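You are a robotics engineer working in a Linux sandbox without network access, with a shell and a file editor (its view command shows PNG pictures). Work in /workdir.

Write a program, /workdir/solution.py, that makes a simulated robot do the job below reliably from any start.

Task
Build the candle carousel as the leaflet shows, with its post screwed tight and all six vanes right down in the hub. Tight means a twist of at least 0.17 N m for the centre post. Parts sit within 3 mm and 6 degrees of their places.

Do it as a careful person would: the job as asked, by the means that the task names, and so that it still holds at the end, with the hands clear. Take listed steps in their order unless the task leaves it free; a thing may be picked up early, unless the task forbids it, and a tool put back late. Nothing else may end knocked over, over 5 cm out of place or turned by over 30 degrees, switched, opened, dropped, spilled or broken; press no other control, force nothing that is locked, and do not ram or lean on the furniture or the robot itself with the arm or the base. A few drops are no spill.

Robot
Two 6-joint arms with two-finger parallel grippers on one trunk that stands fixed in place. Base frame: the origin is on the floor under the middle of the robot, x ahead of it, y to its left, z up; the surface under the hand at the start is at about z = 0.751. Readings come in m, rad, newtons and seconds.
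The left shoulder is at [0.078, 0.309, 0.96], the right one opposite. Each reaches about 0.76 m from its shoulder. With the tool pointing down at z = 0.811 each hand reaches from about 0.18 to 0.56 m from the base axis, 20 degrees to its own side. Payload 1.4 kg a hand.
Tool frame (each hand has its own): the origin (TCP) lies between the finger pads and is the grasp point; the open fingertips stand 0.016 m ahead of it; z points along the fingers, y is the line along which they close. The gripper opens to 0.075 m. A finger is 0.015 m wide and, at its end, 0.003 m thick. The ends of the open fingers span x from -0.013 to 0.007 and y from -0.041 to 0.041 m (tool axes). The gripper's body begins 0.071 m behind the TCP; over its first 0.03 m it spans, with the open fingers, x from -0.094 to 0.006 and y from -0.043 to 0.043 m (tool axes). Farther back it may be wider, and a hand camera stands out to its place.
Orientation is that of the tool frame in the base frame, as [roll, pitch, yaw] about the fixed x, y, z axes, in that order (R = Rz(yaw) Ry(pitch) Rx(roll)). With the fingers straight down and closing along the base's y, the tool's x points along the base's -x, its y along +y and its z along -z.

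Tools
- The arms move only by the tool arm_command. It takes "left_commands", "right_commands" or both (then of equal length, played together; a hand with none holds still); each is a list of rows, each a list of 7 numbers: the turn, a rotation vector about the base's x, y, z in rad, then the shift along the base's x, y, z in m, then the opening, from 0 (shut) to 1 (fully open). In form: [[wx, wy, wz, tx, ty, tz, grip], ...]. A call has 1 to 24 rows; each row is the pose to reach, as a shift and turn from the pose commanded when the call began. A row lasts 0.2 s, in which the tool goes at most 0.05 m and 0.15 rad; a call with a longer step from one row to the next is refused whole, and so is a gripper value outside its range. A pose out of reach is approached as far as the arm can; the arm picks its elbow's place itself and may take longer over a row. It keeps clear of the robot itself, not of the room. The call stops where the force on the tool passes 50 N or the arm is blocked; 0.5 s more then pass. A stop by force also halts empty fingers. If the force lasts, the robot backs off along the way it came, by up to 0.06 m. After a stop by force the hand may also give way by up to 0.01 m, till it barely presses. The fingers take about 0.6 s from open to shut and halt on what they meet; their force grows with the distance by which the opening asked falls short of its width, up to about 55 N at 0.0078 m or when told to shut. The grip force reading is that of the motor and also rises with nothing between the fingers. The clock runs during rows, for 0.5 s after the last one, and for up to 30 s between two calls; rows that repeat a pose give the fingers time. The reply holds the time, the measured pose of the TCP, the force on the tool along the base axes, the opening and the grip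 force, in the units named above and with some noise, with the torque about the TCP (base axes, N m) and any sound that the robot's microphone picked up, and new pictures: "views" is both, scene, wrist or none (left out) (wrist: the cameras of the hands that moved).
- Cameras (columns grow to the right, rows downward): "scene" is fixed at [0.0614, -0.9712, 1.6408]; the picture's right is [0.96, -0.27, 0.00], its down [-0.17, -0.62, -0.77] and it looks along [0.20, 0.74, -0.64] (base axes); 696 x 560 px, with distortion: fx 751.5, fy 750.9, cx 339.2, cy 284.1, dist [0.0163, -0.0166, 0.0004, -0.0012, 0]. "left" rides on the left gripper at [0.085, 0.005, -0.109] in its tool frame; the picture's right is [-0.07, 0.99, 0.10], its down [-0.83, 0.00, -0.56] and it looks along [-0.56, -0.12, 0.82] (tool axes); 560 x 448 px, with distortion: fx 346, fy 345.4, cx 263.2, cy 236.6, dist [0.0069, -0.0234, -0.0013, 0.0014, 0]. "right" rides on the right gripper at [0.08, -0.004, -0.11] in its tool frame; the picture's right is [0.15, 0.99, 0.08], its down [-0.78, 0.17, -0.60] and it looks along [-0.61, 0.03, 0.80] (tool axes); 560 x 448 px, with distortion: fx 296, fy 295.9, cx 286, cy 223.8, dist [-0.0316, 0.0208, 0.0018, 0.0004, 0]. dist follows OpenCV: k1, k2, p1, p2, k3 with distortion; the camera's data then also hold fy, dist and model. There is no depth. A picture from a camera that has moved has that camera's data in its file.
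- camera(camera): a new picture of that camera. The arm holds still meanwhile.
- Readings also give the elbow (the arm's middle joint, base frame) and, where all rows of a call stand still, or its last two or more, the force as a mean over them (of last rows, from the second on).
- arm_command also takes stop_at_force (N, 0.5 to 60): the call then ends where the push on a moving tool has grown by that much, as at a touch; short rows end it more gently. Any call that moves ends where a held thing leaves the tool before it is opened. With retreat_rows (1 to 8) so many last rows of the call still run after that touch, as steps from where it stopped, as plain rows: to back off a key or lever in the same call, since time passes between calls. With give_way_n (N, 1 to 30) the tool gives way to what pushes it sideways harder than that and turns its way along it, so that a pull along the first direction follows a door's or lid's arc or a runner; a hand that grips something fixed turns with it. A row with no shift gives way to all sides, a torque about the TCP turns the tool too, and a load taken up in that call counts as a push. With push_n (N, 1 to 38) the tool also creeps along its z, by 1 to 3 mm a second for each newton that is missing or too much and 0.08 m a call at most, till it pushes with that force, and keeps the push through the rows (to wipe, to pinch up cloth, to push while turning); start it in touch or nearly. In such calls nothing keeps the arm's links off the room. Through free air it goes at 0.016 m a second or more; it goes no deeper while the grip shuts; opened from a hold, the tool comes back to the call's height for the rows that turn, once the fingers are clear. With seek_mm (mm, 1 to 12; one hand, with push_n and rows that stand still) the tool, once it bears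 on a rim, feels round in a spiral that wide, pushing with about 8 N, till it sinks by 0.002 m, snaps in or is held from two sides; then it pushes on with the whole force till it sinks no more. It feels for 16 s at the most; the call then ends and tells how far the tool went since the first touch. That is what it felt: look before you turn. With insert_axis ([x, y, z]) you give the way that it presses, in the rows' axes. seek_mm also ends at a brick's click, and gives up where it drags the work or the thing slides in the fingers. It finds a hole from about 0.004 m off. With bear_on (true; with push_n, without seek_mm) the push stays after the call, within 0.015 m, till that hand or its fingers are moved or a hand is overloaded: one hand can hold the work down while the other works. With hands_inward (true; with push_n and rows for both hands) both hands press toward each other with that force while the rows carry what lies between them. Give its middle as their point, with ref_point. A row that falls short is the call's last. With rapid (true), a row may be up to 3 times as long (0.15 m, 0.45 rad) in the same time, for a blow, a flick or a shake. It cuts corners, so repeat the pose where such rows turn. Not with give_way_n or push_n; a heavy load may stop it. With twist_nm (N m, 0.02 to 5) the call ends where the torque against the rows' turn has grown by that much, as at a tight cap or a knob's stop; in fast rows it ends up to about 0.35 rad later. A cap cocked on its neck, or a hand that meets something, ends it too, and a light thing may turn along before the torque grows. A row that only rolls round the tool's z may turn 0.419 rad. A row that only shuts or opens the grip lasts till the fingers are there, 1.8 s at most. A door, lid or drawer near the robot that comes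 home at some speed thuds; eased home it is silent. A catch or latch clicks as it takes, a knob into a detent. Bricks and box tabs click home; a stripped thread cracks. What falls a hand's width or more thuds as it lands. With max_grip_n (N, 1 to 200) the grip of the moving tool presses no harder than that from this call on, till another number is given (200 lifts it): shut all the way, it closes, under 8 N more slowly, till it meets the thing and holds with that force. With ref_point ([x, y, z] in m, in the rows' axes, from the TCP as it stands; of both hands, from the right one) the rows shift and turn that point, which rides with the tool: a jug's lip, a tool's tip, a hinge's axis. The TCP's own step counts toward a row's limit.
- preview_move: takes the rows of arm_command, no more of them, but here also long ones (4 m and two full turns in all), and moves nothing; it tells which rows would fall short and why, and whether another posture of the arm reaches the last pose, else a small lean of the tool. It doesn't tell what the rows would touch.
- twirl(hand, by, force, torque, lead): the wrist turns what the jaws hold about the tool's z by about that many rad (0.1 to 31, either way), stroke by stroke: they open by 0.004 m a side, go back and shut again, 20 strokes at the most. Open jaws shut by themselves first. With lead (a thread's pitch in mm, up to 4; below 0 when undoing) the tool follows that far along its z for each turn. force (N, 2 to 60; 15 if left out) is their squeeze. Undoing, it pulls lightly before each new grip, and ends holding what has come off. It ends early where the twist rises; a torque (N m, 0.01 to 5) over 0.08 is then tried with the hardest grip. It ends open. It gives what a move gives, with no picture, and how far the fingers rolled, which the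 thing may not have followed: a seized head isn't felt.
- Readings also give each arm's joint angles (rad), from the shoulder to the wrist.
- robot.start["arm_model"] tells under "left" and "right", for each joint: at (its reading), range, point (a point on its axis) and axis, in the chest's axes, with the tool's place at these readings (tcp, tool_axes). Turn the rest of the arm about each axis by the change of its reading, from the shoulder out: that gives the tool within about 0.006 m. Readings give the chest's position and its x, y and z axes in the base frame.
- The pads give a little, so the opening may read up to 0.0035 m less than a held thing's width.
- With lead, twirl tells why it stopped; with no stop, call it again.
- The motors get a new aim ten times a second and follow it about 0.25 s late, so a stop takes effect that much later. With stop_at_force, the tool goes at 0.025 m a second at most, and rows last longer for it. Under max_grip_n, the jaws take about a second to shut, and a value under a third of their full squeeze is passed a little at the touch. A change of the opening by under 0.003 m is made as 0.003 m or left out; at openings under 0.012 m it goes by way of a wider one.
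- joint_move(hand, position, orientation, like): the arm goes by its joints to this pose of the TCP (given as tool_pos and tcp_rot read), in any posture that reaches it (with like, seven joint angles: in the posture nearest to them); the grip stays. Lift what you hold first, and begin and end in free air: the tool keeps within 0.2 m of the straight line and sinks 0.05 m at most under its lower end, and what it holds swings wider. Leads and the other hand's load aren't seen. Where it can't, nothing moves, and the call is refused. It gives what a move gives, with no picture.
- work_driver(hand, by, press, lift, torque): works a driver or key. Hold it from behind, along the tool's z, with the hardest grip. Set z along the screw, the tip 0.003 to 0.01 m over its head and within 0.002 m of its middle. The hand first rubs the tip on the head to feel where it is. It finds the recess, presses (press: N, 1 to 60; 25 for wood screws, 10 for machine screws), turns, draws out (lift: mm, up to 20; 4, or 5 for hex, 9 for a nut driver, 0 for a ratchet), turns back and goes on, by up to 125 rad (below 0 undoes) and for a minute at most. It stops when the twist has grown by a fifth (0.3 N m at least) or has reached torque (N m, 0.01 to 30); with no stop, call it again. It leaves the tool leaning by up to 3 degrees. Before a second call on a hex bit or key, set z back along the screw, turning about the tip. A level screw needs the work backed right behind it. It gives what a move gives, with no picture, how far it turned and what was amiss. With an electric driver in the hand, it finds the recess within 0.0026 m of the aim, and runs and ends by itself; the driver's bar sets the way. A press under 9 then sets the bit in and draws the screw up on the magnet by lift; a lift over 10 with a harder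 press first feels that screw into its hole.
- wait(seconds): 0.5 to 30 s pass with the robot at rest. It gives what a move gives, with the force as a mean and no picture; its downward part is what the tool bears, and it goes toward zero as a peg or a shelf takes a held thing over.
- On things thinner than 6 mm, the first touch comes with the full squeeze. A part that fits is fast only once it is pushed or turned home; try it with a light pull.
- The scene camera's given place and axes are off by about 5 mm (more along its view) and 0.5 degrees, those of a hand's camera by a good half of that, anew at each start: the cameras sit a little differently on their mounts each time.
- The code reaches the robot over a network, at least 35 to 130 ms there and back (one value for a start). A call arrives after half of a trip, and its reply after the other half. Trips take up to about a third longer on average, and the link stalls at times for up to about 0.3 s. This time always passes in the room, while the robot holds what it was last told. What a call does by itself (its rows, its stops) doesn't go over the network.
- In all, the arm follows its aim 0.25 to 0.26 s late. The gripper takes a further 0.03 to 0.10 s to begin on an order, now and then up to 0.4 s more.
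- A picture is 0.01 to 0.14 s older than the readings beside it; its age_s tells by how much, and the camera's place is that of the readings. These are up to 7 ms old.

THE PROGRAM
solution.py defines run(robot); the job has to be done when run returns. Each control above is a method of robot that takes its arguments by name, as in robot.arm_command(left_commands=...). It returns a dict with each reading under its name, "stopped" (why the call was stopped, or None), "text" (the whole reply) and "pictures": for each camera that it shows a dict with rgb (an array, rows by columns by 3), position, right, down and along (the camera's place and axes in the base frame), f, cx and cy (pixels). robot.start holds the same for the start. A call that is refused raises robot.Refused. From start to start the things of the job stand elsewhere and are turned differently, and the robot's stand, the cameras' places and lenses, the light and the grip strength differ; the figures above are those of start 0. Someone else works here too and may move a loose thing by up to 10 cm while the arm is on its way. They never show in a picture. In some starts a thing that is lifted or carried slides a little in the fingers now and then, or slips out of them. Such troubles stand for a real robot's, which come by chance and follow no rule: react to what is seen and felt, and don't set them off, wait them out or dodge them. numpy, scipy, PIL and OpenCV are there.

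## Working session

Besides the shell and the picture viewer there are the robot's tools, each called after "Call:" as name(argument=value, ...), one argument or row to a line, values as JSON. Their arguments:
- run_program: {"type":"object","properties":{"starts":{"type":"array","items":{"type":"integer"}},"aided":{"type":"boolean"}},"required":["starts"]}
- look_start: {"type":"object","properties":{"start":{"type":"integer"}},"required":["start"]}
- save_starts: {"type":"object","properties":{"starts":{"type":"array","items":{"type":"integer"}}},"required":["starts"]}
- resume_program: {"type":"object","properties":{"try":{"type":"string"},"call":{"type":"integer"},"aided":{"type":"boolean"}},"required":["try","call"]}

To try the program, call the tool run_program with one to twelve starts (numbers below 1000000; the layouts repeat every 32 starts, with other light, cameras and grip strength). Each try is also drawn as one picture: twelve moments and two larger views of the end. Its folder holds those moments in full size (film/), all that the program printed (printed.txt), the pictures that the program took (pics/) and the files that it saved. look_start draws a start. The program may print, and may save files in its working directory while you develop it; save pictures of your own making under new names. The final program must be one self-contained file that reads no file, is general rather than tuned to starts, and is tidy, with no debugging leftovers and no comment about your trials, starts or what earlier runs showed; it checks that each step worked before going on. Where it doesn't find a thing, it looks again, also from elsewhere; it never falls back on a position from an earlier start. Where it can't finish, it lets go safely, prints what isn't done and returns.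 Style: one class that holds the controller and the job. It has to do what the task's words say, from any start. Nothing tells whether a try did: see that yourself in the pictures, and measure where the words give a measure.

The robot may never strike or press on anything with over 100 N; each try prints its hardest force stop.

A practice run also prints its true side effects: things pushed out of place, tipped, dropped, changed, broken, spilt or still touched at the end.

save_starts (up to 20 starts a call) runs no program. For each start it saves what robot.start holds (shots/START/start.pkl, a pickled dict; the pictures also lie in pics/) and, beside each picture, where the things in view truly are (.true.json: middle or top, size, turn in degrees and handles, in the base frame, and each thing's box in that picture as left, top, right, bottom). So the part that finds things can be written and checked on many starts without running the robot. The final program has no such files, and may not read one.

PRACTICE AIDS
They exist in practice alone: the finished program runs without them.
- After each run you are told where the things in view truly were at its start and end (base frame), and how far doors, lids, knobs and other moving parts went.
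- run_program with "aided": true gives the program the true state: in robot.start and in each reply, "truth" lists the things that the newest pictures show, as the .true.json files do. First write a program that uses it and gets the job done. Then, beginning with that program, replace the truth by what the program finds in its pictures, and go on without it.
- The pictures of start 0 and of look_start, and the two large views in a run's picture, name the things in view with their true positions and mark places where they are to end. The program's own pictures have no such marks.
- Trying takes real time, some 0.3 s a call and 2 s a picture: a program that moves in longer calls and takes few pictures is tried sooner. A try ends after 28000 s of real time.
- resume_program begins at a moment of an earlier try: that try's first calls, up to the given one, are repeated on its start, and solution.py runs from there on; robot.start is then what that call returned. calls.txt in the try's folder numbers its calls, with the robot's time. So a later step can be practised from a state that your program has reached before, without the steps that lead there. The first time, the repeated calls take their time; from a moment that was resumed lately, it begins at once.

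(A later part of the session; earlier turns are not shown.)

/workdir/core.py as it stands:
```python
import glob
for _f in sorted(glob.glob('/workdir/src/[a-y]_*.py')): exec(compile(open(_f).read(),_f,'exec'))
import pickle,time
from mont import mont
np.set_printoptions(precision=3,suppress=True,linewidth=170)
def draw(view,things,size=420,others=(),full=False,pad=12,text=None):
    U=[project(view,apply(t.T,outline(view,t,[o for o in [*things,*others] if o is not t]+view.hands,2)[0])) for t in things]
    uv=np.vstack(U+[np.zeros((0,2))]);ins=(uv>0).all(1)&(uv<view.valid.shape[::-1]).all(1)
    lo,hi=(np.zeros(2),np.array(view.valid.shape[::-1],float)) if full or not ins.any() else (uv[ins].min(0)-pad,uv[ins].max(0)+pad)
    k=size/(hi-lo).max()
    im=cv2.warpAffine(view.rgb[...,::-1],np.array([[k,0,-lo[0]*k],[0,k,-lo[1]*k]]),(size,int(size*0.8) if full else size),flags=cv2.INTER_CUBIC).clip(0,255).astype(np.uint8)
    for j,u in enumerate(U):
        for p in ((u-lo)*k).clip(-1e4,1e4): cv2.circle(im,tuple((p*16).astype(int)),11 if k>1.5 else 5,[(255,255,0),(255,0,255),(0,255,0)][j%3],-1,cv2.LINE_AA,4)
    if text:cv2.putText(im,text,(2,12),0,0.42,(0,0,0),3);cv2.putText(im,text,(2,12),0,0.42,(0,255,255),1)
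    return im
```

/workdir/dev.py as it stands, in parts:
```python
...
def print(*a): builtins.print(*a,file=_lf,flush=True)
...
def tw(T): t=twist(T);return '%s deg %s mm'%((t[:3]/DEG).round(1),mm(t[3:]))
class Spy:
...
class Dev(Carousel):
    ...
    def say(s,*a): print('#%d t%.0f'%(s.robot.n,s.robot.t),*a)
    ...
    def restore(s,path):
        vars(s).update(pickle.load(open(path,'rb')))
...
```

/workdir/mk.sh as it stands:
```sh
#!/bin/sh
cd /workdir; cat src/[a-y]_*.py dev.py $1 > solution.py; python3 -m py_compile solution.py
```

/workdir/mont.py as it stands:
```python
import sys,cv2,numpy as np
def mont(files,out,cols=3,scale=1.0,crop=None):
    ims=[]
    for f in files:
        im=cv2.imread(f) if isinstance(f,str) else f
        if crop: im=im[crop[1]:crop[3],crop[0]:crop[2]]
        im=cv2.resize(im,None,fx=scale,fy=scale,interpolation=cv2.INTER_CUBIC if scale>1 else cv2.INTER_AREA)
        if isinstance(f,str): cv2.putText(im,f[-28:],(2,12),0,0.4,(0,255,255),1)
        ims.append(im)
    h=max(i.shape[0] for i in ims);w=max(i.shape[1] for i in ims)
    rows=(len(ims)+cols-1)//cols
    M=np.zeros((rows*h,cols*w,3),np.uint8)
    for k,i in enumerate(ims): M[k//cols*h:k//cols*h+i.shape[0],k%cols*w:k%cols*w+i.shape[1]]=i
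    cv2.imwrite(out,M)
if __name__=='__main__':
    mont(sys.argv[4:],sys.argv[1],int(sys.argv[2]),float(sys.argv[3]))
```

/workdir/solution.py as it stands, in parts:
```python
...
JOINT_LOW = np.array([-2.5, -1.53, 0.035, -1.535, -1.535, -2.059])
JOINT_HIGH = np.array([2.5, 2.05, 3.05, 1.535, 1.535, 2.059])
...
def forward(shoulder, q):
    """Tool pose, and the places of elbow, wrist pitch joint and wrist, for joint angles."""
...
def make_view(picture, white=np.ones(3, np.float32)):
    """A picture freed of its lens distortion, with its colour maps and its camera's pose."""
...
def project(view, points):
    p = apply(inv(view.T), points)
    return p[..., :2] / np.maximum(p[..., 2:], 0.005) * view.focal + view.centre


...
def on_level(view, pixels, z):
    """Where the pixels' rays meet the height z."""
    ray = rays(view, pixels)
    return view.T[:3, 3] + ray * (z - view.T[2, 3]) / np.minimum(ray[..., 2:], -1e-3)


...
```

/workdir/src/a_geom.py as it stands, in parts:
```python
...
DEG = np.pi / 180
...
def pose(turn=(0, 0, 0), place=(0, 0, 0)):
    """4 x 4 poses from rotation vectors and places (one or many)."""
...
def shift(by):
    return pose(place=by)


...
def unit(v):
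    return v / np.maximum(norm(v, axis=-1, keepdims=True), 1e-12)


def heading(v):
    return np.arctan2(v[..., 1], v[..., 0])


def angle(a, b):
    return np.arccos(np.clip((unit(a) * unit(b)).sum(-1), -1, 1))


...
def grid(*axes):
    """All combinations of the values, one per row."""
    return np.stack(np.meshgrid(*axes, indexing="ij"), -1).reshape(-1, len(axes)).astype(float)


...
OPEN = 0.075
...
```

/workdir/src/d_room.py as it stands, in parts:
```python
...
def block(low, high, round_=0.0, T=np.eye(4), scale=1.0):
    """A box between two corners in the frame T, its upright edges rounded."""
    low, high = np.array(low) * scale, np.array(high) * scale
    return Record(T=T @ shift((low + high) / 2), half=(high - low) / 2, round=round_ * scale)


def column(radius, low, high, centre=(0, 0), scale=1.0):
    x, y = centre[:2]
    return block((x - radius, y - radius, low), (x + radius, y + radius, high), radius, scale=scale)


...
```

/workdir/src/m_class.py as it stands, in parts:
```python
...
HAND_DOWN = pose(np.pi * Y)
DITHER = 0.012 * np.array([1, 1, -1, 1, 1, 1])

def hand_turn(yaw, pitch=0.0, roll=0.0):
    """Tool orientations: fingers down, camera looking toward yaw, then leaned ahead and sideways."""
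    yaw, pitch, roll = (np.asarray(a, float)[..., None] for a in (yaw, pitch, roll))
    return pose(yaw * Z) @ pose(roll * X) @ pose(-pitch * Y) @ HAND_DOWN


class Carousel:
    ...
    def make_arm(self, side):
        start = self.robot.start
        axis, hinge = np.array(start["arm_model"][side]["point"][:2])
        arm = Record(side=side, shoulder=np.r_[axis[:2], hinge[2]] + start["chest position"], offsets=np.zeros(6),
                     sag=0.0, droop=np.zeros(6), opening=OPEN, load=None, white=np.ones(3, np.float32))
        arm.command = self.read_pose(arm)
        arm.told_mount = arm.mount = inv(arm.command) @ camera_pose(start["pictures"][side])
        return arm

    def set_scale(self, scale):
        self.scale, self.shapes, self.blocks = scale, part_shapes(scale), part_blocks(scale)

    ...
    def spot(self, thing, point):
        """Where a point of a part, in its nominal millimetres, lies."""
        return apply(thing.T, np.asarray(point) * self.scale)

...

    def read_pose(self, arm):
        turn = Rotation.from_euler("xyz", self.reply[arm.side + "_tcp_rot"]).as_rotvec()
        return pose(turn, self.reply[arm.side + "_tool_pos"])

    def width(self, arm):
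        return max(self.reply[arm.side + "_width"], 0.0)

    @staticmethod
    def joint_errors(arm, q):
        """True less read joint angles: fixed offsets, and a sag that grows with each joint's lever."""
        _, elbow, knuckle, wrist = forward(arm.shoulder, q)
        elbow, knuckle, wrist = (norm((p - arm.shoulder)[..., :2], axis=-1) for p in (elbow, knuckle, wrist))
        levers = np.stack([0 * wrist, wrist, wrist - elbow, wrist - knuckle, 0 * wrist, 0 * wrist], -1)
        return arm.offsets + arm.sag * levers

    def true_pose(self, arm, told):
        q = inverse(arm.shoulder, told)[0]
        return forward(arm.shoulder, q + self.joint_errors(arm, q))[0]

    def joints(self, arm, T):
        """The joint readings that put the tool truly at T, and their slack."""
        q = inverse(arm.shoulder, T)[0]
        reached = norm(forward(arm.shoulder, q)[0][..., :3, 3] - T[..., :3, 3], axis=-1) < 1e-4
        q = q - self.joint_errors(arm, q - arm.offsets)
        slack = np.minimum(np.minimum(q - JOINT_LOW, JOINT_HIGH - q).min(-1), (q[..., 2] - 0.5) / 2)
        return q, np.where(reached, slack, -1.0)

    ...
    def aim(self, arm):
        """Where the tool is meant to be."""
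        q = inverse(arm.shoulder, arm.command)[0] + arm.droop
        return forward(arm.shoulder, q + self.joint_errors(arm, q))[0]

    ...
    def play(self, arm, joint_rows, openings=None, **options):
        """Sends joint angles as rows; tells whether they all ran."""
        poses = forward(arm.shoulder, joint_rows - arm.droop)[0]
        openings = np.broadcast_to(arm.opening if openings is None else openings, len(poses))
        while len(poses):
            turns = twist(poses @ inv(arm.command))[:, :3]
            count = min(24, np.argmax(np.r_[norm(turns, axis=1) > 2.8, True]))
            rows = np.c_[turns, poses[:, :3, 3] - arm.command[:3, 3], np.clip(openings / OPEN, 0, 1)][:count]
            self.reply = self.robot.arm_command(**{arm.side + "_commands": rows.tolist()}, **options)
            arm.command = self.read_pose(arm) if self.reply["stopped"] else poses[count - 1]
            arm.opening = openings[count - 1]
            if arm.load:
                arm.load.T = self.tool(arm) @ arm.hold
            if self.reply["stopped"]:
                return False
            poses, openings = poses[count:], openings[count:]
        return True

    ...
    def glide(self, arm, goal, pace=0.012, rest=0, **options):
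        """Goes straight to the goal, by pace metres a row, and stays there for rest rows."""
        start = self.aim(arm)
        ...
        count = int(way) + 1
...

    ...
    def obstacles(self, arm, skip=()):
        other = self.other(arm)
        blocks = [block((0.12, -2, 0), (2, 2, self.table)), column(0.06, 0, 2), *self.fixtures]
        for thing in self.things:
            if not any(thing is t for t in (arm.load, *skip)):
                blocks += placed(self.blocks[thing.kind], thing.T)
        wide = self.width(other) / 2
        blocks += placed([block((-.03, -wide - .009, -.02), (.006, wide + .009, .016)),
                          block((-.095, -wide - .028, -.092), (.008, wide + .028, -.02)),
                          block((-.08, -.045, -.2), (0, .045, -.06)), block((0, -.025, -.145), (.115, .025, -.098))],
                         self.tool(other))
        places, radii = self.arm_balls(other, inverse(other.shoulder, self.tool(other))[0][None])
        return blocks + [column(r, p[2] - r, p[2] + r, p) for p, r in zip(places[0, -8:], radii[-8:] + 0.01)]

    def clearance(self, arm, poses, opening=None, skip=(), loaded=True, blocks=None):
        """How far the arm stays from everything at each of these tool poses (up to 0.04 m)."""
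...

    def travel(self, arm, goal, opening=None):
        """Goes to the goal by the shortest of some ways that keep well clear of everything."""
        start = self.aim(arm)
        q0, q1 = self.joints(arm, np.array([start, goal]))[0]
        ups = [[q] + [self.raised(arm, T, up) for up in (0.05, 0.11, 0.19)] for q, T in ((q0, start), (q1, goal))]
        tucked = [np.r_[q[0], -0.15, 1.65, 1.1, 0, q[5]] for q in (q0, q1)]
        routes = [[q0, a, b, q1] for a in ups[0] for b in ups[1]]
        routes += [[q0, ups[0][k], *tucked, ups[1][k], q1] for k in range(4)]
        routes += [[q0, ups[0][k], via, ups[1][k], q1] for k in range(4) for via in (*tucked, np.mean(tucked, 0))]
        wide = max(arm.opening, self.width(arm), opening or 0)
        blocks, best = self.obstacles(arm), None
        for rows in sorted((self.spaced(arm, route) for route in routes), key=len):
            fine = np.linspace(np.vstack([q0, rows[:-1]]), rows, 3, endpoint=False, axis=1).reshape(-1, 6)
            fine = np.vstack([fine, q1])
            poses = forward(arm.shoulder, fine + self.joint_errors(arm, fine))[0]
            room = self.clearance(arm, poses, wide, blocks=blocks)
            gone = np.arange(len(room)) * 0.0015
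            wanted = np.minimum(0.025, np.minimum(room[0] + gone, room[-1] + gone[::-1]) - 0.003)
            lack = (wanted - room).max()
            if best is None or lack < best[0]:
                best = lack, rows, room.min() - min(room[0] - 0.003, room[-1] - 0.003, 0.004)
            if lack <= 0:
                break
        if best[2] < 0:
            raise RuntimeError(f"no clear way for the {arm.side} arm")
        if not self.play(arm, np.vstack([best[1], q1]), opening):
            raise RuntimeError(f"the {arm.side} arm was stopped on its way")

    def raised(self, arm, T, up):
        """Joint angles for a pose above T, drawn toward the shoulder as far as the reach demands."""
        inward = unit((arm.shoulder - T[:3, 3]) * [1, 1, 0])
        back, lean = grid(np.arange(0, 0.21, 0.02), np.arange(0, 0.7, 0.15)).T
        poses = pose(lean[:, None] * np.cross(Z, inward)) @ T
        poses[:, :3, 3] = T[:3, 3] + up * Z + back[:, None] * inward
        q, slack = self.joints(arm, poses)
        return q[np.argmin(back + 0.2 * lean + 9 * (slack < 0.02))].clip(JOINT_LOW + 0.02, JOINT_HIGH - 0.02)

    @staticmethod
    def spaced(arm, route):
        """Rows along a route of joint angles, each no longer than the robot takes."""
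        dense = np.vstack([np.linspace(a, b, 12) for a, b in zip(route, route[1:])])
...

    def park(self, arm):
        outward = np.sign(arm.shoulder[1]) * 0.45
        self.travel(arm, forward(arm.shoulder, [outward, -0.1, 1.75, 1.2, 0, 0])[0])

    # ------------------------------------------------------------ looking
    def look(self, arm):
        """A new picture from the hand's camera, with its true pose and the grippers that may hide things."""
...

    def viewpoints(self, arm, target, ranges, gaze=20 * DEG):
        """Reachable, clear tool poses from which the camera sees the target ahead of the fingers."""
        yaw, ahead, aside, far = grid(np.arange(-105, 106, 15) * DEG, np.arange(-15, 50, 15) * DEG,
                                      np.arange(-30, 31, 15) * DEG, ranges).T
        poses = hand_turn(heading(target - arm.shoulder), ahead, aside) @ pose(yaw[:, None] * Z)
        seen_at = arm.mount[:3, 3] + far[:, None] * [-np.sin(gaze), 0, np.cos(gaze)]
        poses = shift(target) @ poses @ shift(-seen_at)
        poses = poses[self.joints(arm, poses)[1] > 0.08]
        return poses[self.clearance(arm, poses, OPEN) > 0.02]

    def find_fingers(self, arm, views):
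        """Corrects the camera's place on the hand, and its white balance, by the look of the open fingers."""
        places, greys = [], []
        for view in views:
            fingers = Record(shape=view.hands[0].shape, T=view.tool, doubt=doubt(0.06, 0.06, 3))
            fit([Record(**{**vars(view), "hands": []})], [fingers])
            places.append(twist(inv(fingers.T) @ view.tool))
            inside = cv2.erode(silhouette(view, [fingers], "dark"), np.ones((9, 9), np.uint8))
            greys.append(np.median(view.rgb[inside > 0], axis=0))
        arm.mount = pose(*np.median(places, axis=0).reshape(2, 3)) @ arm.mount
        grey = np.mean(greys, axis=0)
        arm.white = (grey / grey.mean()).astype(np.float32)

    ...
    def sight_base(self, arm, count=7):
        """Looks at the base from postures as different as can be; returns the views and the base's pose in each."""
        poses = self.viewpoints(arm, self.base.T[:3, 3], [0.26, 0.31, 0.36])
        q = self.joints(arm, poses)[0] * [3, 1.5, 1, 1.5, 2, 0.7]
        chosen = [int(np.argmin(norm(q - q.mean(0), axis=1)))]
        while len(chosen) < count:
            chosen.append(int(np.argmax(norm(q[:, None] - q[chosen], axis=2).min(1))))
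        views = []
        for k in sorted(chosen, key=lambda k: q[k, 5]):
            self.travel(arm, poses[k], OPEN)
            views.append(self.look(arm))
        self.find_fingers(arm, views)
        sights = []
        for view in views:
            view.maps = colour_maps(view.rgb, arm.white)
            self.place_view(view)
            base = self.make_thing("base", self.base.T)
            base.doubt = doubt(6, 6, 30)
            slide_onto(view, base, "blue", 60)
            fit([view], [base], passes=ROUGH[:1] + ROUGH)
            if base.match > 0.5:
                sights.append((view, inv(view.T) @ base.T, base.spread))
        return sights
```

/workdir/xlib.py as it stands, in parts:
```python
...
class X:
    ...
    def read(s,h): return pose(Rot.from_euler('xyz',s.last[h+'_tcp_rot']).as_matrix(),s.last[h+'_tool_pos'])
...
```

View /workdir/v/a.png

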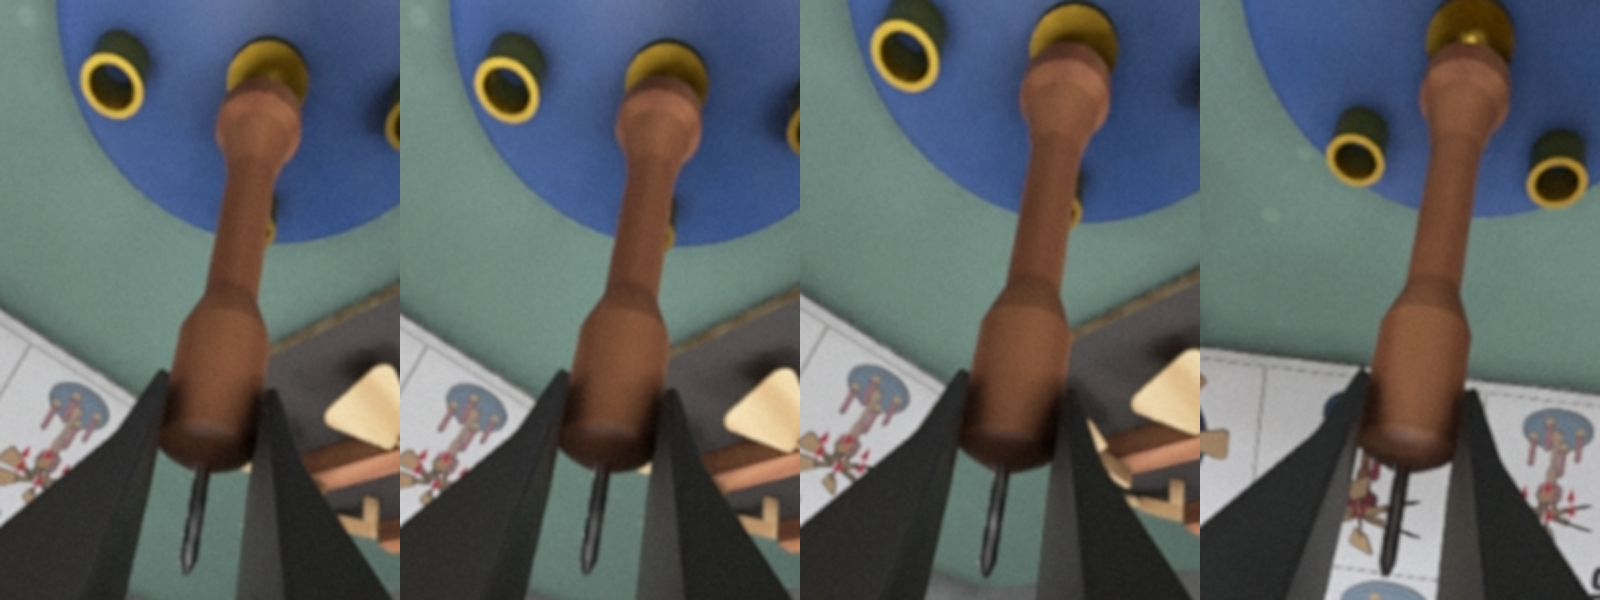

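```bash
cd /workdir && python3 - <<'E'
p='src/m_class.py';s=open(p).read()
a=s.index("    def viewpoints(");b=s.index("    def find_fingers")
s=s[:a]+'''    def viewpoints(self, arm, target, ranges, leans=range(-15, 50, 15), gaze=20):
        """Reachable tool poses from which the camera sees the target, gaze degrees off the fingers' line."""
        yaw, ahead, aside, far = grid(np.arange(-105, 106, 15) * DEG, np.array(leans) * DEG,
                                      np.arange(-45, 46, 15) * DEG, ranges).T
        poses = hand_turn(heading(target - arm.shoulder), ahead) @ pose(aside[:, None] * X) @ pose(yaw[:, None] * Z)
        seen_at = arm.mount[:3, 3] + far[:, None] * [-np.sin(gaze * DEG), 0, np.cos(gaze * DEG)]
        poses = shift(target) @ poses @ shift(-seen_at)
        return poses[self.joints(arm, poses)[1] > 0.06]

    def choose(self, arm, poses, costs, room=0.02, **options):
        """The cheapest of the poses that leaves this much room."""
        for batch in np.array_split(poses[np.argsort(costs)], len(poses) // 60 + 1):
            clear = batch[self.clearance(arm, batch, **options) > room]
            if len(clear):
                return clear[0]
        raise RuntimeError(f"no room for the {arm.side} arm")

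'''+s[b:]
s=s.replace('''[0.26, 0.31, 0.36])
''','''[0.26, 0.31, 0.36])
        poses = poses[self.clearance(arm, poses, OPEN) > 0.02]
''')
open(p,'w').write(s)
p='dev.py';s=open(p).read()
s+='''def resume(robot,path):
    s=Dev.__new__(Dev);s.robot=Spy(robot);s.reply=robot.start;os.makedirs('views',exist_ok=True);s.restore('/workdir/runs/'+path)
    for a in s.arms:vars(a).setdefault('droop',np.zeros(6))
    s.set_scale(s.scale)
    for t in s.things:t.shape=s.shapes[t.kind]
    return s
'''
open(p,'w').write(s)
E
cat > x3.py <<'E'
def run(robot):
    s=resume(robot,'008_start0/state_hover.pkl');R,L=s.right,s.left
    post=R.load
    def watch(arm,P,az,el,far,gaze=20):
        V=s.viewpoints(arm,P,[far],range(-15,100,10),gaze);d=unit((V@arm.mount)[:,:3,3]-P)
        w=pose(az*DEG*Z)[:3,:3]@[np.cos(el*DEG),0,np.sin(el*DEG)]
        G=s.choose(arm,V,angle(d,w),opening=OPEN);s.travel(arm,G,OPEN);v=s.look(arm);d=v.T[:3,3]-P
        s.say('view az el',heading(d)/DEG,90-angle(d,Z)/DEG);return v
    P=s.spot(s.base,[0,0,30])
    watch(L,P,135,20,0.17);s.look(R)
    watch(L,P+0.07*Z,135,5,0.22,30)
    watch(L,P+0.14*Z,135,5,0.17,25)
    watch(L,P+0.07*Z,90,10,0.22,30)
    s.park(L)
    s.glide(R,shift(0.08*Z)@s.aim(R))
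    G=shift([0.36,-0.06,1.02])@hand_turn(45*DEG,100*DEG)@pose(-30*DEG*X);print(G[:3,2])
    s.travel(R,G);d=-post.T[:3,2];print(d)
    watch(L,post.T[:3,3],heading(d)/DEG+30,-15,0.15,15)
    watch(L,post.T[:3,3],heading(d)/DEG,-15,0.15,15)
E
./mk.sh x3.py
```

```text
(no output)
```

Call:
resume_program(
  try="008_start0",
  call=57,
  aided=true,
)

```text
start 0: the program crashed; ended at 106 s after 0 calls; force stops 0; side effects: carousel post is still touched; picture: runs/010_start0/film.png
truly, at the start (base frame, m): carousel base middle [0.431, -0.03, 0.769], turned -178.0 degrees; thin red candle middle [0.345, -0.229, 0.808], turned 84.0 degrees; thin red candle middle [0.347, -0.281, 0.808], turned -5.0 degrees; thin red candle middle [0.349, -0.332, 0.808], turned -32.0 degrees; thin red candle middle [0.351, -0.384, 0.808], turned 1.0 degrees; vane hub middle [0.448, -0.176, 0.776], turned 145.0 degrees; wooden vane middle [0.27, 0.297, 0.764], turned -68.0 degrees; wooden vane middle [0.405, 0.321, 0.785], turned -86.0 degrees; wooden vane middle [0.542, 0.326, 0.764], turned 5.0 degrees; wooden vane middle [0.327, 0.183, 0.785], turned -86.0 degrees; wooden vane middle [0.415, 0.189, 0.785], turned -86.0 degrees; wooden vane middle [0.502, 0.196, 0.785], turned -86.0 degrees; centre post middle [0.493, -0.36, 0.844], turned -51.0 degrees; mould half middle [0.472, 0.507, 0.805], turned 126.0 degrees; vane board middle [0.41, 0.253, 0.768], turned -86.0 degrees; carousel post board middle [0.435, -0.303, 0.766], turned -88.0 degrees
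truly, at the end (base frame, m): carousel base middle [0.366, -0.011, 0.769], turned -178.0 degrees; thin red candle middle [0.345, -0.229, 0.808], turned 84.0 degrees; thin red candle middle [0.347, -0.281, 0.808], turned -5.0 degrees; thin red candle middle [0.349, -0.332, 0.808], turned -32.0 degrees; thin red candle middle [0.351, -0.384, 0.808], turned 1.0 degrees; vane hub middle [0.448, -0.176, 0.776], turned 145.0 degrees; wooden vane middle [0.27, 0.297, 0.764], turned -68.0 degrees; wooden vane middle [0.405, 0.321, 0.785], turned -86.0 degrees; wooden vane middle [0.542, 0.326, 0.764], turned 5.0 degrees; wooden vane middle [0.327, 0.183, 0.785], turned -86.0 degrees; wooden vane middle [0.415, 0.189, 0.785], turned -86.0 degrees; wooden vane middle [0.502, 0.196, 0.785], turned -86.0 degrees; centre post middle [0.367, -0.009, 0.869], turned -2.0 degrees; mould half middle [0.472, 0.507, 0.805], turned 126.0 degrees; vane board middle [0.41, 0.253, 0.768], turned -86.0 degrees; carousel leaflet middle [0.686, -0.064, 0.884], turned -87.0 degrees
Traceback (most recent call last):
  File "solution.py", line 889, in run
    watch(L,P,135,20,0.17);s.look(R)
    ~~~~~^^^^^^^^^^^^^^^^^
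  File "solution.py", line 886, in watch
    G=s.choose(arm,V,angle(d,w),opening=OPEN);s.travel(arm,G,OPEN);v=s.look(arm);d=v.T[:3,3]-P
  File "solution.py", line 757, in choose
    raise RuntimeError(f"no room for the {arm.side} arm")
RuntimeError: no room for the left arm
```

```bash
cd /workdir && D=$(ls -d runs/* | tail -1); cat $D/out.txt | grep -v CHECK | cut -c1-200; python3 mont.py v/a.png 3 1 $D/pics/*.png
```

```text
(no output)
```

View /workdir/v/a.png

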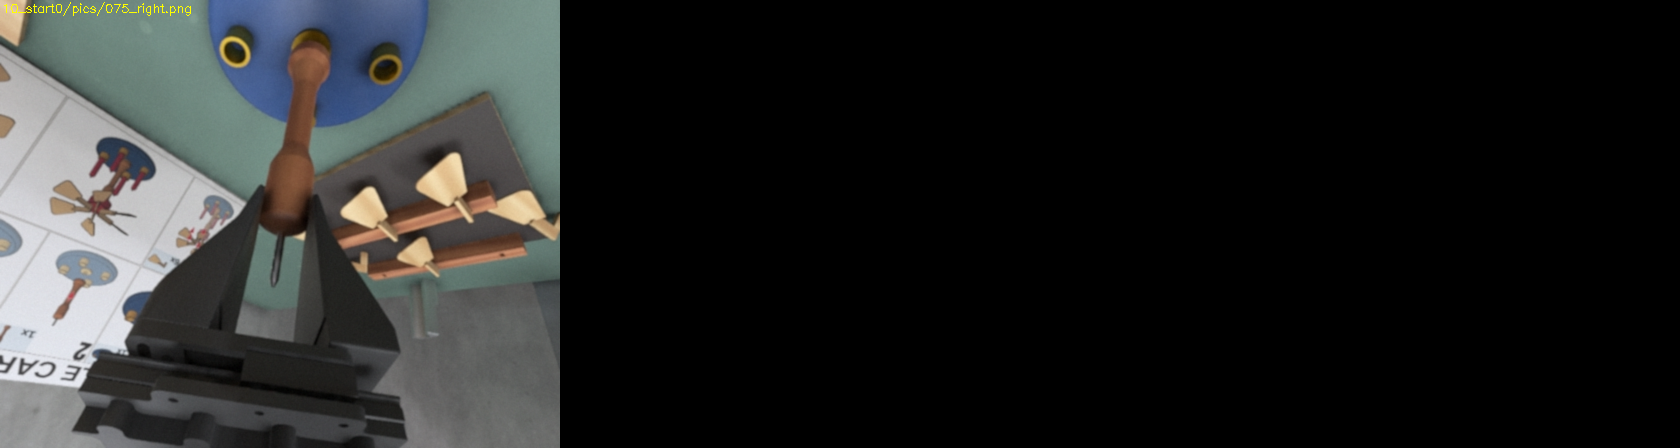

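```bash
cd /workdir && python3 - <<'E'
s=open('x3.py').read()
s=s.replace("s.viewpoints(arm,P,[far],","s.viewpoints(arm,P,[far,far+.03,far+.06,far+.1],").replace("angle(d,w),opening","angle(d,w)+3*norm((V@arm.mount)[:,:3,3]-P,axis=1),opening").replace("watch(L,P,135,20,0.17)","watch(L,P,135,20,0.17,15)")
open('x3.py','w').write(s)
E
./mk.sh x3.py
```

```text
(no output)
```

Call:
resume_program(
  try="008_start0",
  call=57,
  aided=true,
)

```text
start 0: the program crashed; ended at 106 s after 0 calls; force stops 0; side effects: carousel post is still touched; picture: runs/011_start0/film.png
truly, at the start (base frame, m): carousel base middle [0.431, -0.03, 0.769], turned -178.0 degrees; thin red candle middle [0.345, -0.229, 0.808], turned 84.0 degrees; thin red candle middle [0.347, -0.281, 0.808], turned -5.0 degrees; thin red candle middle [0.349, -0.332, 0.808], turned -32.0 degrees; thin red candle middle [0.351, -0.384, 0.808], turned 1.0 degrees; vane hub middle [0.448, -0.176, 0.776], turned 145.0 degrees; wooden vane middle [0.27, 0.297, 0.764], turned -68.0 degrees; wooden vane middle [0.405, 0.321, 0.785], turned -86.0 degrees; wooden vane middle [0.542, 0.326, 0.764], turned 5.0 degrees; wooden vane middle [0.327, 0.183, 0.785], turned -86.0 degrees; wooden vane middle [0.415, 0.189, 0.785], turned -86.0 degrees; wooden vane middle [0.502, 0.196, 0.785], turned -86.0 degrees; centre post middle [0.493, -0.36, 0.844], turned -51.0 degrees; mould half middle [0.472, 0.507, 0.805], turned 126.0 degrees; vane board middle [0.41, 0.253, 0.768], turned -86.0 degrees; carousel post board middle [0.435, -0.303, 0.766], turned -88.0 degrees
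truly, at the end (base frame, m): carousel base middle [0.366, -0.011, 0.769], turned -178.0 degrees; thin red candle middle [0.345, -0.229, 0.808], turned 84.0 degrees; thin red candle middle [0.347, -0.281, 0.808], turned -5.0 degrees; thin red candle middle [0.349, -0.332, 0.808], turned -32.0 degrees; thin red candle middle [0.351, -0.384, 0.808], turned 1.0 degrees; vane hub middle [0.448, -0.176, 0.776], turned 145.0 degrees; wooden vane middle [0.27, 0.297, 0.764], turned -68.0 degrees; wooden vane middle [0.405, 0.321, 0.785], turned -86.0 degrees; wooden vane middle [0.542, 0.326, 0.764], turned 5.0 degrees; wooden vane middle [0.327, 0.183, 0.785], turned -86.0 degrees; wooden vane middle [0.415, 0.189, 0.785], turned -86.0 degrees; wooden vane middle [0.502, 0.196, 0.785], turned -86.0 degrees; centre post middle [0.367, -0.009, 0.869], turned -2.0 degrees; mould half middle [0.472, 0.507, 0.805], turned 126.0 degrees; vane board middle [0.41, 0.253, 0.768], turned -86.0 degrees; carousel leaflet middle [0.686, -0.064, 0.884], turned -87.0 degrees
Traceback (most recent call last):
  File "solution.py", line 889, in run
    watch(L,P,135,20,0.17,15);s.look(R)
    ~~~~~^^^^^^^^^^^^^^^^^^^^
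  File "solution.py", line 886, in watch
    G=s.choose(arm,V,angle(d,w)+3*norm((V@arm.mount)[:,:3,3]-P,axis=1),opening=OPEN);s.travel(arm,G,OPEN);v=s.look(arm);d=v.T[:3,3]-P
                                                                                     ~~~~~~~~^^^^^^^^^^^^
  File "solution.py", line 697, in travel
    raise RuntimeError(f"no clear way for the {arm.side} arm")
RuntimeError: no clear way for the left arm
```

```bash
cd /workdir && D=$(ls -d runs/* | tail -1); cat $D/out.txt | grep -v CHECK | cut -c1-200; python3 mont.py v/a.png 3 1 $D/pics/*.png
```

```text
(no output)
```

View /workdir/v/a.png

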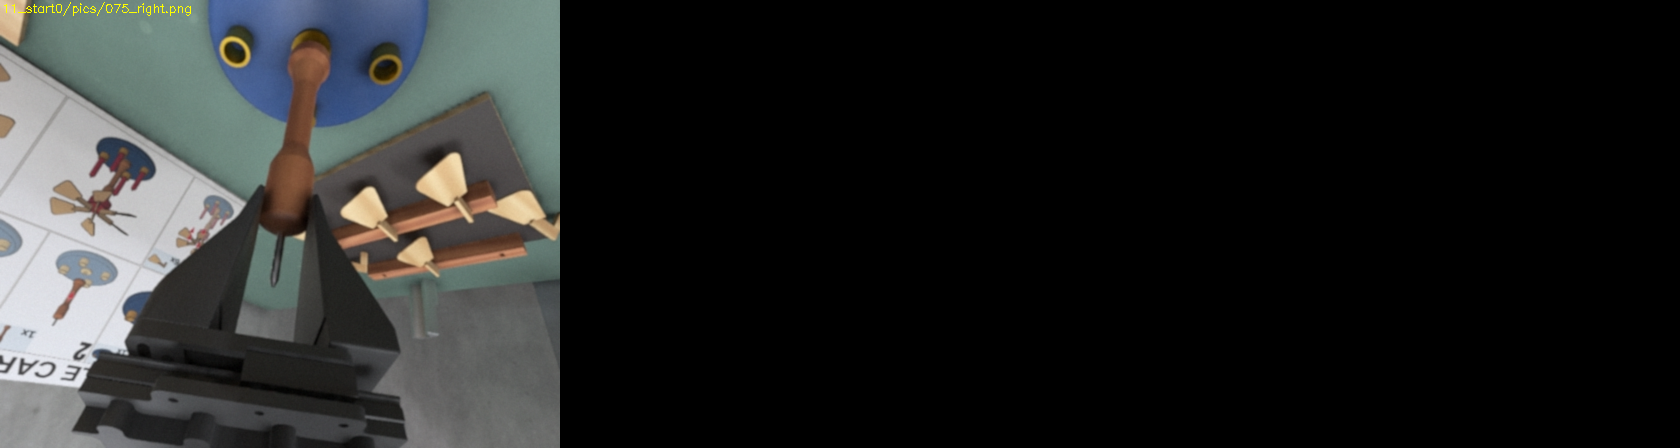

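```bash
cd /workdir && python3 - <<'E'
from core import *
for s_ in (0,):
    st=pickle.load(open(f'shots/{s_}/start.pkl','rb'));v=make_view(st['pictures']['scene'])
    for z in(0.88,0.893,0.91):print(z,on_level(v,[[301,518],[97,541],[107,295],[240,170]],z).round(3).tolist())
    print(project(v,[[0.06,-0.3,0.893],[0.06,-0.3,0.96]]))
p='src/m_class.py';s=open(p).read()
a=s.index("    def travel(");b=s.index("    def raised")
s=s[:a]+'''    def travel(self, arm, goal, opening=None):
        """Goes to the goal by a way that keeps well clear of everything."""
        rows = self.spaced(arm, self.route(arm, goal, max(arm.opening, self.width(arm), opening or 0)))
        if not self.play(arm, np.vstack([rows, rows[-1]]), opening):
            raise RuntimeError(f"the {arm.side} arm was stopped on its way")

    def route(self, arm, goal, opening):
        """Corners of a clear way, as joint angles: two trees of ways grow from its ends till they meet."""
        ends, blocks = np.array([self.aim(arm), goal]), self.obstacles(arm)
        rooms = self.clearance(arm, ends, opening, blocks=blocks)

        def advance(a, b):
            q = np.linspace(a, b, int(norm((b - a) * LEVERS) / 0.01) + 2)
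            poses = forward(arm.shoulder, q + self.joint_errors(arm, q))[0]
            gone = norm(poses[:, None, :3, 3] - ends[:, :3, 3], axis=2)
            wanted = np.minimum(0.024, (rooms - 0.003 + 0.15 * gone).min(1))
            tight = self.clearance(arm, poses, opening, blocks=blocks) < wanted
            return q[max(np.argmax(tight) - 2, 0)] if tight.any() else b

        def grow(tree, target):
            way = min(tree, key=lambda way: norm((way[-1] - target) * LEVERS))
            tree.append(way + [advance(way[-1], target)])
            return tree[-1][-1]

        roots = self.joints(arm, ends)[0]
        trees, chance = [[[q]] for q in roots], np.random.default_rng(0)
        hints = [roots[0], roots[1]] + [self.raised(arm, T, up * unit(Z - back * T[:3, 2]))
                                        for up in (0.05, 0.11, 0.18) for back in (0, 1, 9) for T in ends]
        for k in range(500):
            middle = chance.dirichlet([0.4] * 3) @ np.vstack([roots, self.parked(arm)])
            target = hints[k] if k < len(hints) else middle + chance.normal(0, 0.07, 6) / LEVERS
            tip = grow(trees[k % 2], target.clip(JOINT_LOW, JOINT_HIGH))
            if grow(trees[1 - k % 2], tip) is tip:
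                break
        else:
            raise RuntimeError(f"no clear way for the {arm.side} arm")
        rest, way = trees[0][-1][1:] + trees[1][-1][-2::-1], [roots[0]]
        while rest:
            k = next((k for k in range(len(rest) - 1, 0, -1) if advance(way[-1], rest[k]) is rest[k]), 0)
            way, rest = way + [rest[k]], rest[k + 1:]
        return way

'''+s[b:]
s=s.replace('''    def raised(self, arm, T, up):
        """Joint angles for a pose above T, drawn''','''    def raised(self, arm, T, by):
        """Joint angles for T shifted this far, drawn''').replace("T[:3, 3] + up * Z + back[:, None]","T[:3, 3] + by + back[:, None]")
s=s.replace('''    def park(self, arm):
        outward = np.sign(arm.shoulder[1]) * 0.45
        self.travel(arm, forward(arm.shoulder, [outward, -0.1, 1.75, 1.2, 0, 0])[0])
''','''    @staticmethod
    def parked(arm):
        return np.array([np.sign(arm.shoulder[1]) * 0.45, -0.1, 1.75, 1.2, 0, 0])

    def park(self, arm):
        self.travel(arm, forward(arm.shoulder, self.parked(arm))[0])
''').replace("DITHER = ","LEVERS = np.array([0.45, 0.45, 0.35, 0.25, 0.2, 0.12])\nDITHER = ")
open(p,'w').write(s)
E
cat > fake.py <<'E'
# dry run: python3 fake.py state.pkl  (kinematics only)
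import sys,os,pickle,numpy as np,time
from scipy.spatial.transform import Rotation as Ro
os.makedirs('/tmp/fake',exist_ok=True);os.chdir('/tmp/fake')
G={'__name__':'x'};exec(compile(open('/workdir/solution.py').read(),'/workdir/solution.py','exec'),G)
class Fake:
    Refused=KeyError
    def __init__(s,st):
        s.base=pickle.load(open('/workdir/shots/0/start.pkl','rb'));s.T={a.side:a.command for a in st['arms']};s.w={a.side:max(a.opening,0.02) for a in st['arms']};s.m={a.side:a.told_mount for a in st['arms']};s.t=0;s.start=s.rep()
    def rep(s):
        r=dict(s.base,text='',stopped=None,time=s.t,truth=[])
        for k,T in s.T.items():r[k+'_tool_pos']=T[:3,3].tolist();r[k+'_tcp_rot']=Ro.from_matrix(T[:3,:3]).as_euler('xyz').tolist();r[k+'_width']=s.w[k]
        return r
    def arm_command(s,**kw):
        for k in s.T:
            if k+'_commands' in kw:
                r=np.array(kw[k+'_commands']);s.t+=0.2*len(r)+.6;T=G['pose'](r[-1,:3])@s.T[k];T[:3,3]=s.T[k][:3,3]+r[-1,3:6];s.T[k]=T;s.w[k]=r[-1,6]*0.075
        return s.rep()
    def camera(s,camera):
        p=dict(s.base['pictures'][camera]);C=s.T[camera]@s.m[camera];p.update(position=C[:3,3],right=C[:3,0],down=C[:3,1],along=C[:3,2]);return dict(pictures={camera:p},text='')
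t=time.time()
try:G['run'](Fake(pickle.load(open('/workdir/runs/'+sys.argv[1],'rb'))))
finally:print(open('out.txt').read()[-3000:],time.time()-t)
E
./mk.sh x3.py; python3 fake.py 008_start0/state_hover.pkl
```

```text
0.88 [[0.149, -0.487, 0.88], [-0.078, -0.455, 0.88], [-0.051, -0.024, 0.88], [0.21, 0.288, 0.88]]
0.893 [[0.148, -0.495, 0.893], [-0.075, -0.463, 0.893], [-0.049, -0.04, 0.893], [0.207, 0.267, 0.893]]
0.91 [[0.146, -0.506, 0.91], [-0.072, -0.475, 0.91], [-0.047, -0.061, 0.91], [0.204, 0.238, 0.91]]
[[200.923 406.387]
 [194.553 370.643]]
 4.945994138717651Traceback (most recent call last):
  File "/workdir/fake.py", line 22, in <module>
    try:G['run'](Fake(pickle.load(open('/workdir/runs/'+sys.argv[1],'rb'))))
        ~~~~~~~~^^^^^^^^^^^^^^^^^^^^^^^^^^^^^^^^^^^^^^^^^^^^^^^^^^^^^^^^^^^^
  File "/workdir/solution.py", line 907, in run
    watch(L,P,135,20,0.17,15);s.look(R)
    ~~~~~^^^^^^^^^^^^^^^^^^^^
  File "/workdir/solution.py", line 904, in watch
    G=s.choose(arm,V,angle(d,w)+3*norm((V@arm.mount)[:,:3,3]-P,axis=1),opening=OPEN);s.travel(arm,G,OPEN);v=s.look(arm);d=v.T[:3,3]-P
                                                                                     ~~~~~~~~^^^^^^^^^^^^
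  File "/workdir/solution.py", line 676, in travel
    rows = self.spaced(arm, self.route(arm, goal, max(arm.opening, self.width(arm), opening or 0)))
                            ~~~~~~~~~~^^^^^^^^^^^^^^^^^^^^^^^^^^^^^^^^^^^^^^^^^^^^^^^^^^^^^^^^^^^^
  File "/workdir/solution.py", line 709, in route
    raise RuntimeError(f"no clear way for the {arm.side} arm")
RuntimeError: no clear way for the left arm
```

```bash
cd /workdir && python3 - <<'E'
s=open('x3.py').read()
s=s.replace(";s.travel(arm,G,OPEN);v=s.look(arm)",";print(tw(G),s.joints(arm,G),s.joints(arm,s.aim(arm)),s.clearance(arm,np.array([s.aim(arm),G]),OPEN));s.travel(arm,G,OPEN);v=s.look(arm)")
open('x3.py','w').write(s)
E
./mk.sh x3.py; python3 fake.py 008_start0/state_hover.pkl 2>&1 | grep -v '^ '; python3 - <<'E'
import cv2
from mont import mont
mont(['shots/0/pics/000_scene.png','shots/5/pics/000_scene.png'],'v/a.png',2,1)
E
```

```text
[84.9 78.6 25.2] deg [287.1   5.1 828.8] mm (array([-1.315,  0.481,  2.596, -0.975,  0.709,  0.728]), array(0.454)) (array([ 0.45, -0.1 ,  1.75,  1.2 ,  0.  , -0.  ]), array(0.335)) [0.04  0.021]
Traceback (most recent call last):
RuntimeError: no clear way for the left arm
```

View /workdir/v/a.png

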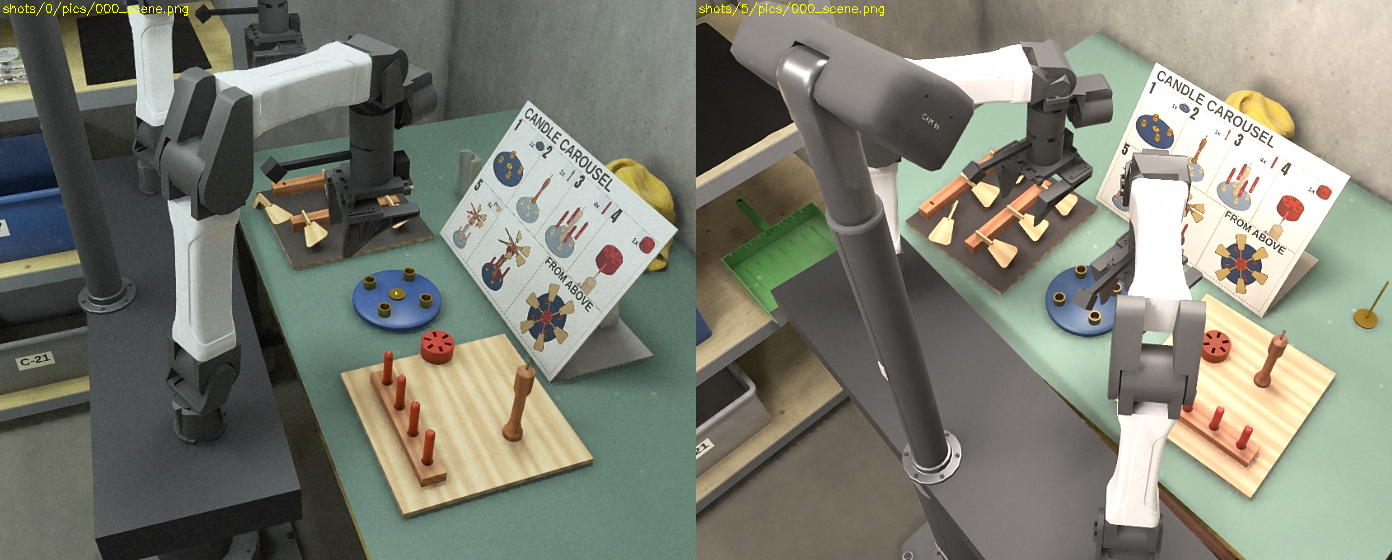

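```bash
cd /workdir && python3 - <<'E'
p='src/m_class.py';s=open(p).read()
s=s.replace('''            middle = chance.dirichlet([0.4] * 3) @ np.vstack([roots, self.parked(arm)])
            target = hints[k] if k < len(hints) else middle + chance.normal(0, 0.07, 6) / LEVERS
            tip = grow(trees[k % 2], target.clip(JOINT_LOW, JOINT_HIGH))
''','''            tree = trees[k % 2]
            middle = chance.dirichlet([1, 0.4]) @ [tree[chance.integers(len(tree))][-1], self.parked(arm)]
            target = hints[k] if k < len(hints) else middle + chance.normal(0, 0.06, 6) / LEVERS
            tip = grow(tree, target.clip(JOINT_LOW, JOINT_HIGH))
''')
s=s.replace("blocks = [block((0.12, -2, 0), (2, 2, self.table)), column(0.06, 0, 2), *self.fixtures]","""blocks = [block((-1, -2, 0), (2, 2, self.table)), column(0.06, 0, 2, (-0.04, 0)),
                  block((-0.1, -0.48, 0), (0.155, 0.48, arm.shoulder[2] - 0.085)), *self.fixtures]""")
open(p,'w').write(s)
E
./mk.sh x3.py; python3 fake.py 008_start0/state_hover.pkl 2>&1 | grep -v '^ '
```

```text
[ 47.5 117.7 -24.8] deg [309.   51.2 874.4] mm (array([-0.831, -0.08 ,  2.638, -0.415,  0.019, -0.059]), array(0.412)) (array([ 0.45, -0.1 ,  1.75,  1.2 ,  0.  , -0.  ]), array(0.335)) [0.04  0.026]
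#2 t4 view az el 135.99308085204424 19.999964296807832
[ 47.5 117.7 -24.8] deg [306.8  53.3 884.9] mm (array([-0.832, -0.133,  2.627, -0.351,  0.02 , -0.059]), array(0.423)) (array([-0.831, -0.08 ,  2.638, -0.415,  0.019, -0.059]), array(0.412)) [0.026 0.027]
#5 t5 view az el 135.99308181087528 5.000002073719912
[ 25.4 121.4 -60.4] deg [313.5  77.5 963.2] mm (array([-0.445, -0.322,  2.57 , -0.204, -0.585, -0.388]), array(0.48)) (array([-0.832, -0.133,  2.627, -0.351,  0.02 , -0.059]), array(0.423)) [0.027 0.03 ]
#7 t7 view az el 134.24419074226284 3.519022814041975
[102.9  49.5   4.9] deg [346.1  81.7 877.2] mm (array([-0.598,  0.08 ,  2.857, -0.934, -0.45 ,  1.361]), array(0.193)) (array([-0.445, -0.322,  2.57 , -0.204, -0.585, -0.388]), array(0.48)) [0.03  0.029]
#9 t10 view az el 91.3599394352401 10.568269352729345
[0.25  0.957 0.15 ]
[ 0.27   0.929 -0.253]
[ 71.6  47.5 -14.4] deg [ 342.7   82.2 1018. ] mm (array([-0.443, -0.232,  2.874, -1.212, -0.735,  0.716]), array(0.176)) (array([ 0.412, -0.099,  1.73 ,  1.18 , -0.001, -0.045]), array(0.355)) [0.04 0.04]
#14 t26 view az el 103.23250356660894 -14.314585064212054
[ 78.9  37.7 -25.5] deg [ 349.1   94.6 1017.8] mm (array([-0.235, -0.052,  2.758, -1.346, -1.204,  0.642]), array(0.189)) (array([-0.443, -0.232,  2.874, -1.212, -0.735,  0.716]), array(0.176)) [0.04 0.04]
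#16 t27 view az el 88.07908973383823 -13.330882382446987
```

Call:
resume_program(
  try="008_start0",
  call=57,
  aided=true,
)

```text
start 0: the program ran to its end; ended at 134 s after 16 calls; force stops 0; side effects: carousel post is still touched; picture: runs/012_start0/film.png
truly, at the start (base frame, m): carousel base middle [0.431, -0.03, 0.769], turned -178.0 degrees; thin red candle middle [0.345, -0.229, 0.808], turned 84.0 degrees; thin red candle middle [0.347, -0.281, 0.808], turned -5.0 degrees; thin red candle middle [0.349, -0.332, 0.808], turned -32.0 degrees; thin red candle middle [0.351, -0.384, 0.808], turned 1.0 degrees; vane hub middle [0.448, -0.176, 0.776], turned 145.0 degrees; wooden vane middle [0.27, 0.297, 0.764], turned -68.0 degrees; wooden vane middle [0.405, 0.321, 0.785], turned -86.0 degrees; wooden vane middle [0.542, 0.326, 0.764], turned 5.0 degrees; wooden vane middle [0.327, 0.183, 0.785], turned -86.0 degrees; wooden vane middle [0.415, 0.189, 0.785], turned -86.0 degrees; wooden vane middle [0.502, 0.196, 0.785], turned -86.0 degrees; centre post middle [0.493, -0.36, 0.844], turned -51.0 degrees; mould half middle [0.472, 0.507, 0.805], turned 126.0 degrees; vane board middle [0.41, 0.253, 0.768], turned -86.0 degrees; carousel post board middle [0.435, -0.303, 0.766], turned -88.0 degrees
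truly, at the end (base frame, m): carousel base middle [0.366, -0.011, 0.769], turned -178.0 degrees; thin red candle middle [0.345, -0.229, 0.808], turned 84.0 degrees; thin red candle middle [0.347, -0.281, 0.808], turned -5.0 degrees; thin red candle middle [0.349, -0.332, 0.808], turned -32.0 degrees; thin red candle middle [0.351, -0.384, 0.808], turned 1.0 degrees; vane hub middle [0.448, -0.176, 0.776], turned 145.0 degrees; wooden vane middle [0.405, 0.321, 0.785], turned -86.0 degrees; wooden vane middle [0.542, 0.326, 0.764], turned 5.0 degrees; wooden vane middle [0.327, 0.183, 0.785], turned -86.0 degrees; wooden vane middle [0.502, 0.196, 0.785], turned -86.0 degrees; centre post middle [0.37, -0.016, 1.013], turned 2.0 degrees; vane board middle [0.41, 0.253, 0.768], turned -86.0 degrees; carousel post board middle [0.435, -0.303, 0.766], turned -88.0 degrees; carousel leaflet middle [0.686, -0.064, 0.884], turned -87.0 degrees
```

```bash
cd /workdir && D=$(ls -d runs/* | tail -1); cat $D/out.txt | grep '#' | cut -c1-200; python3 mont.py v/a.png 3 1 $(ls $D/pics/*left.png)
```

```text
#2 t110 view az el 136.1826290805404 20.406283395958795
#5 t111 view az el 136.1896499721278 4.226455938639333
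#7 t113 view az el 134.1261493807887 2.918630337097099
#9 t117 view az el 91.26753814177401 10.703048579768932
#14 t132 view az el 103.22404799674007 -13.261096521696928
#16 t134 view az el 88.61506216299541 -13.367227134831793
```

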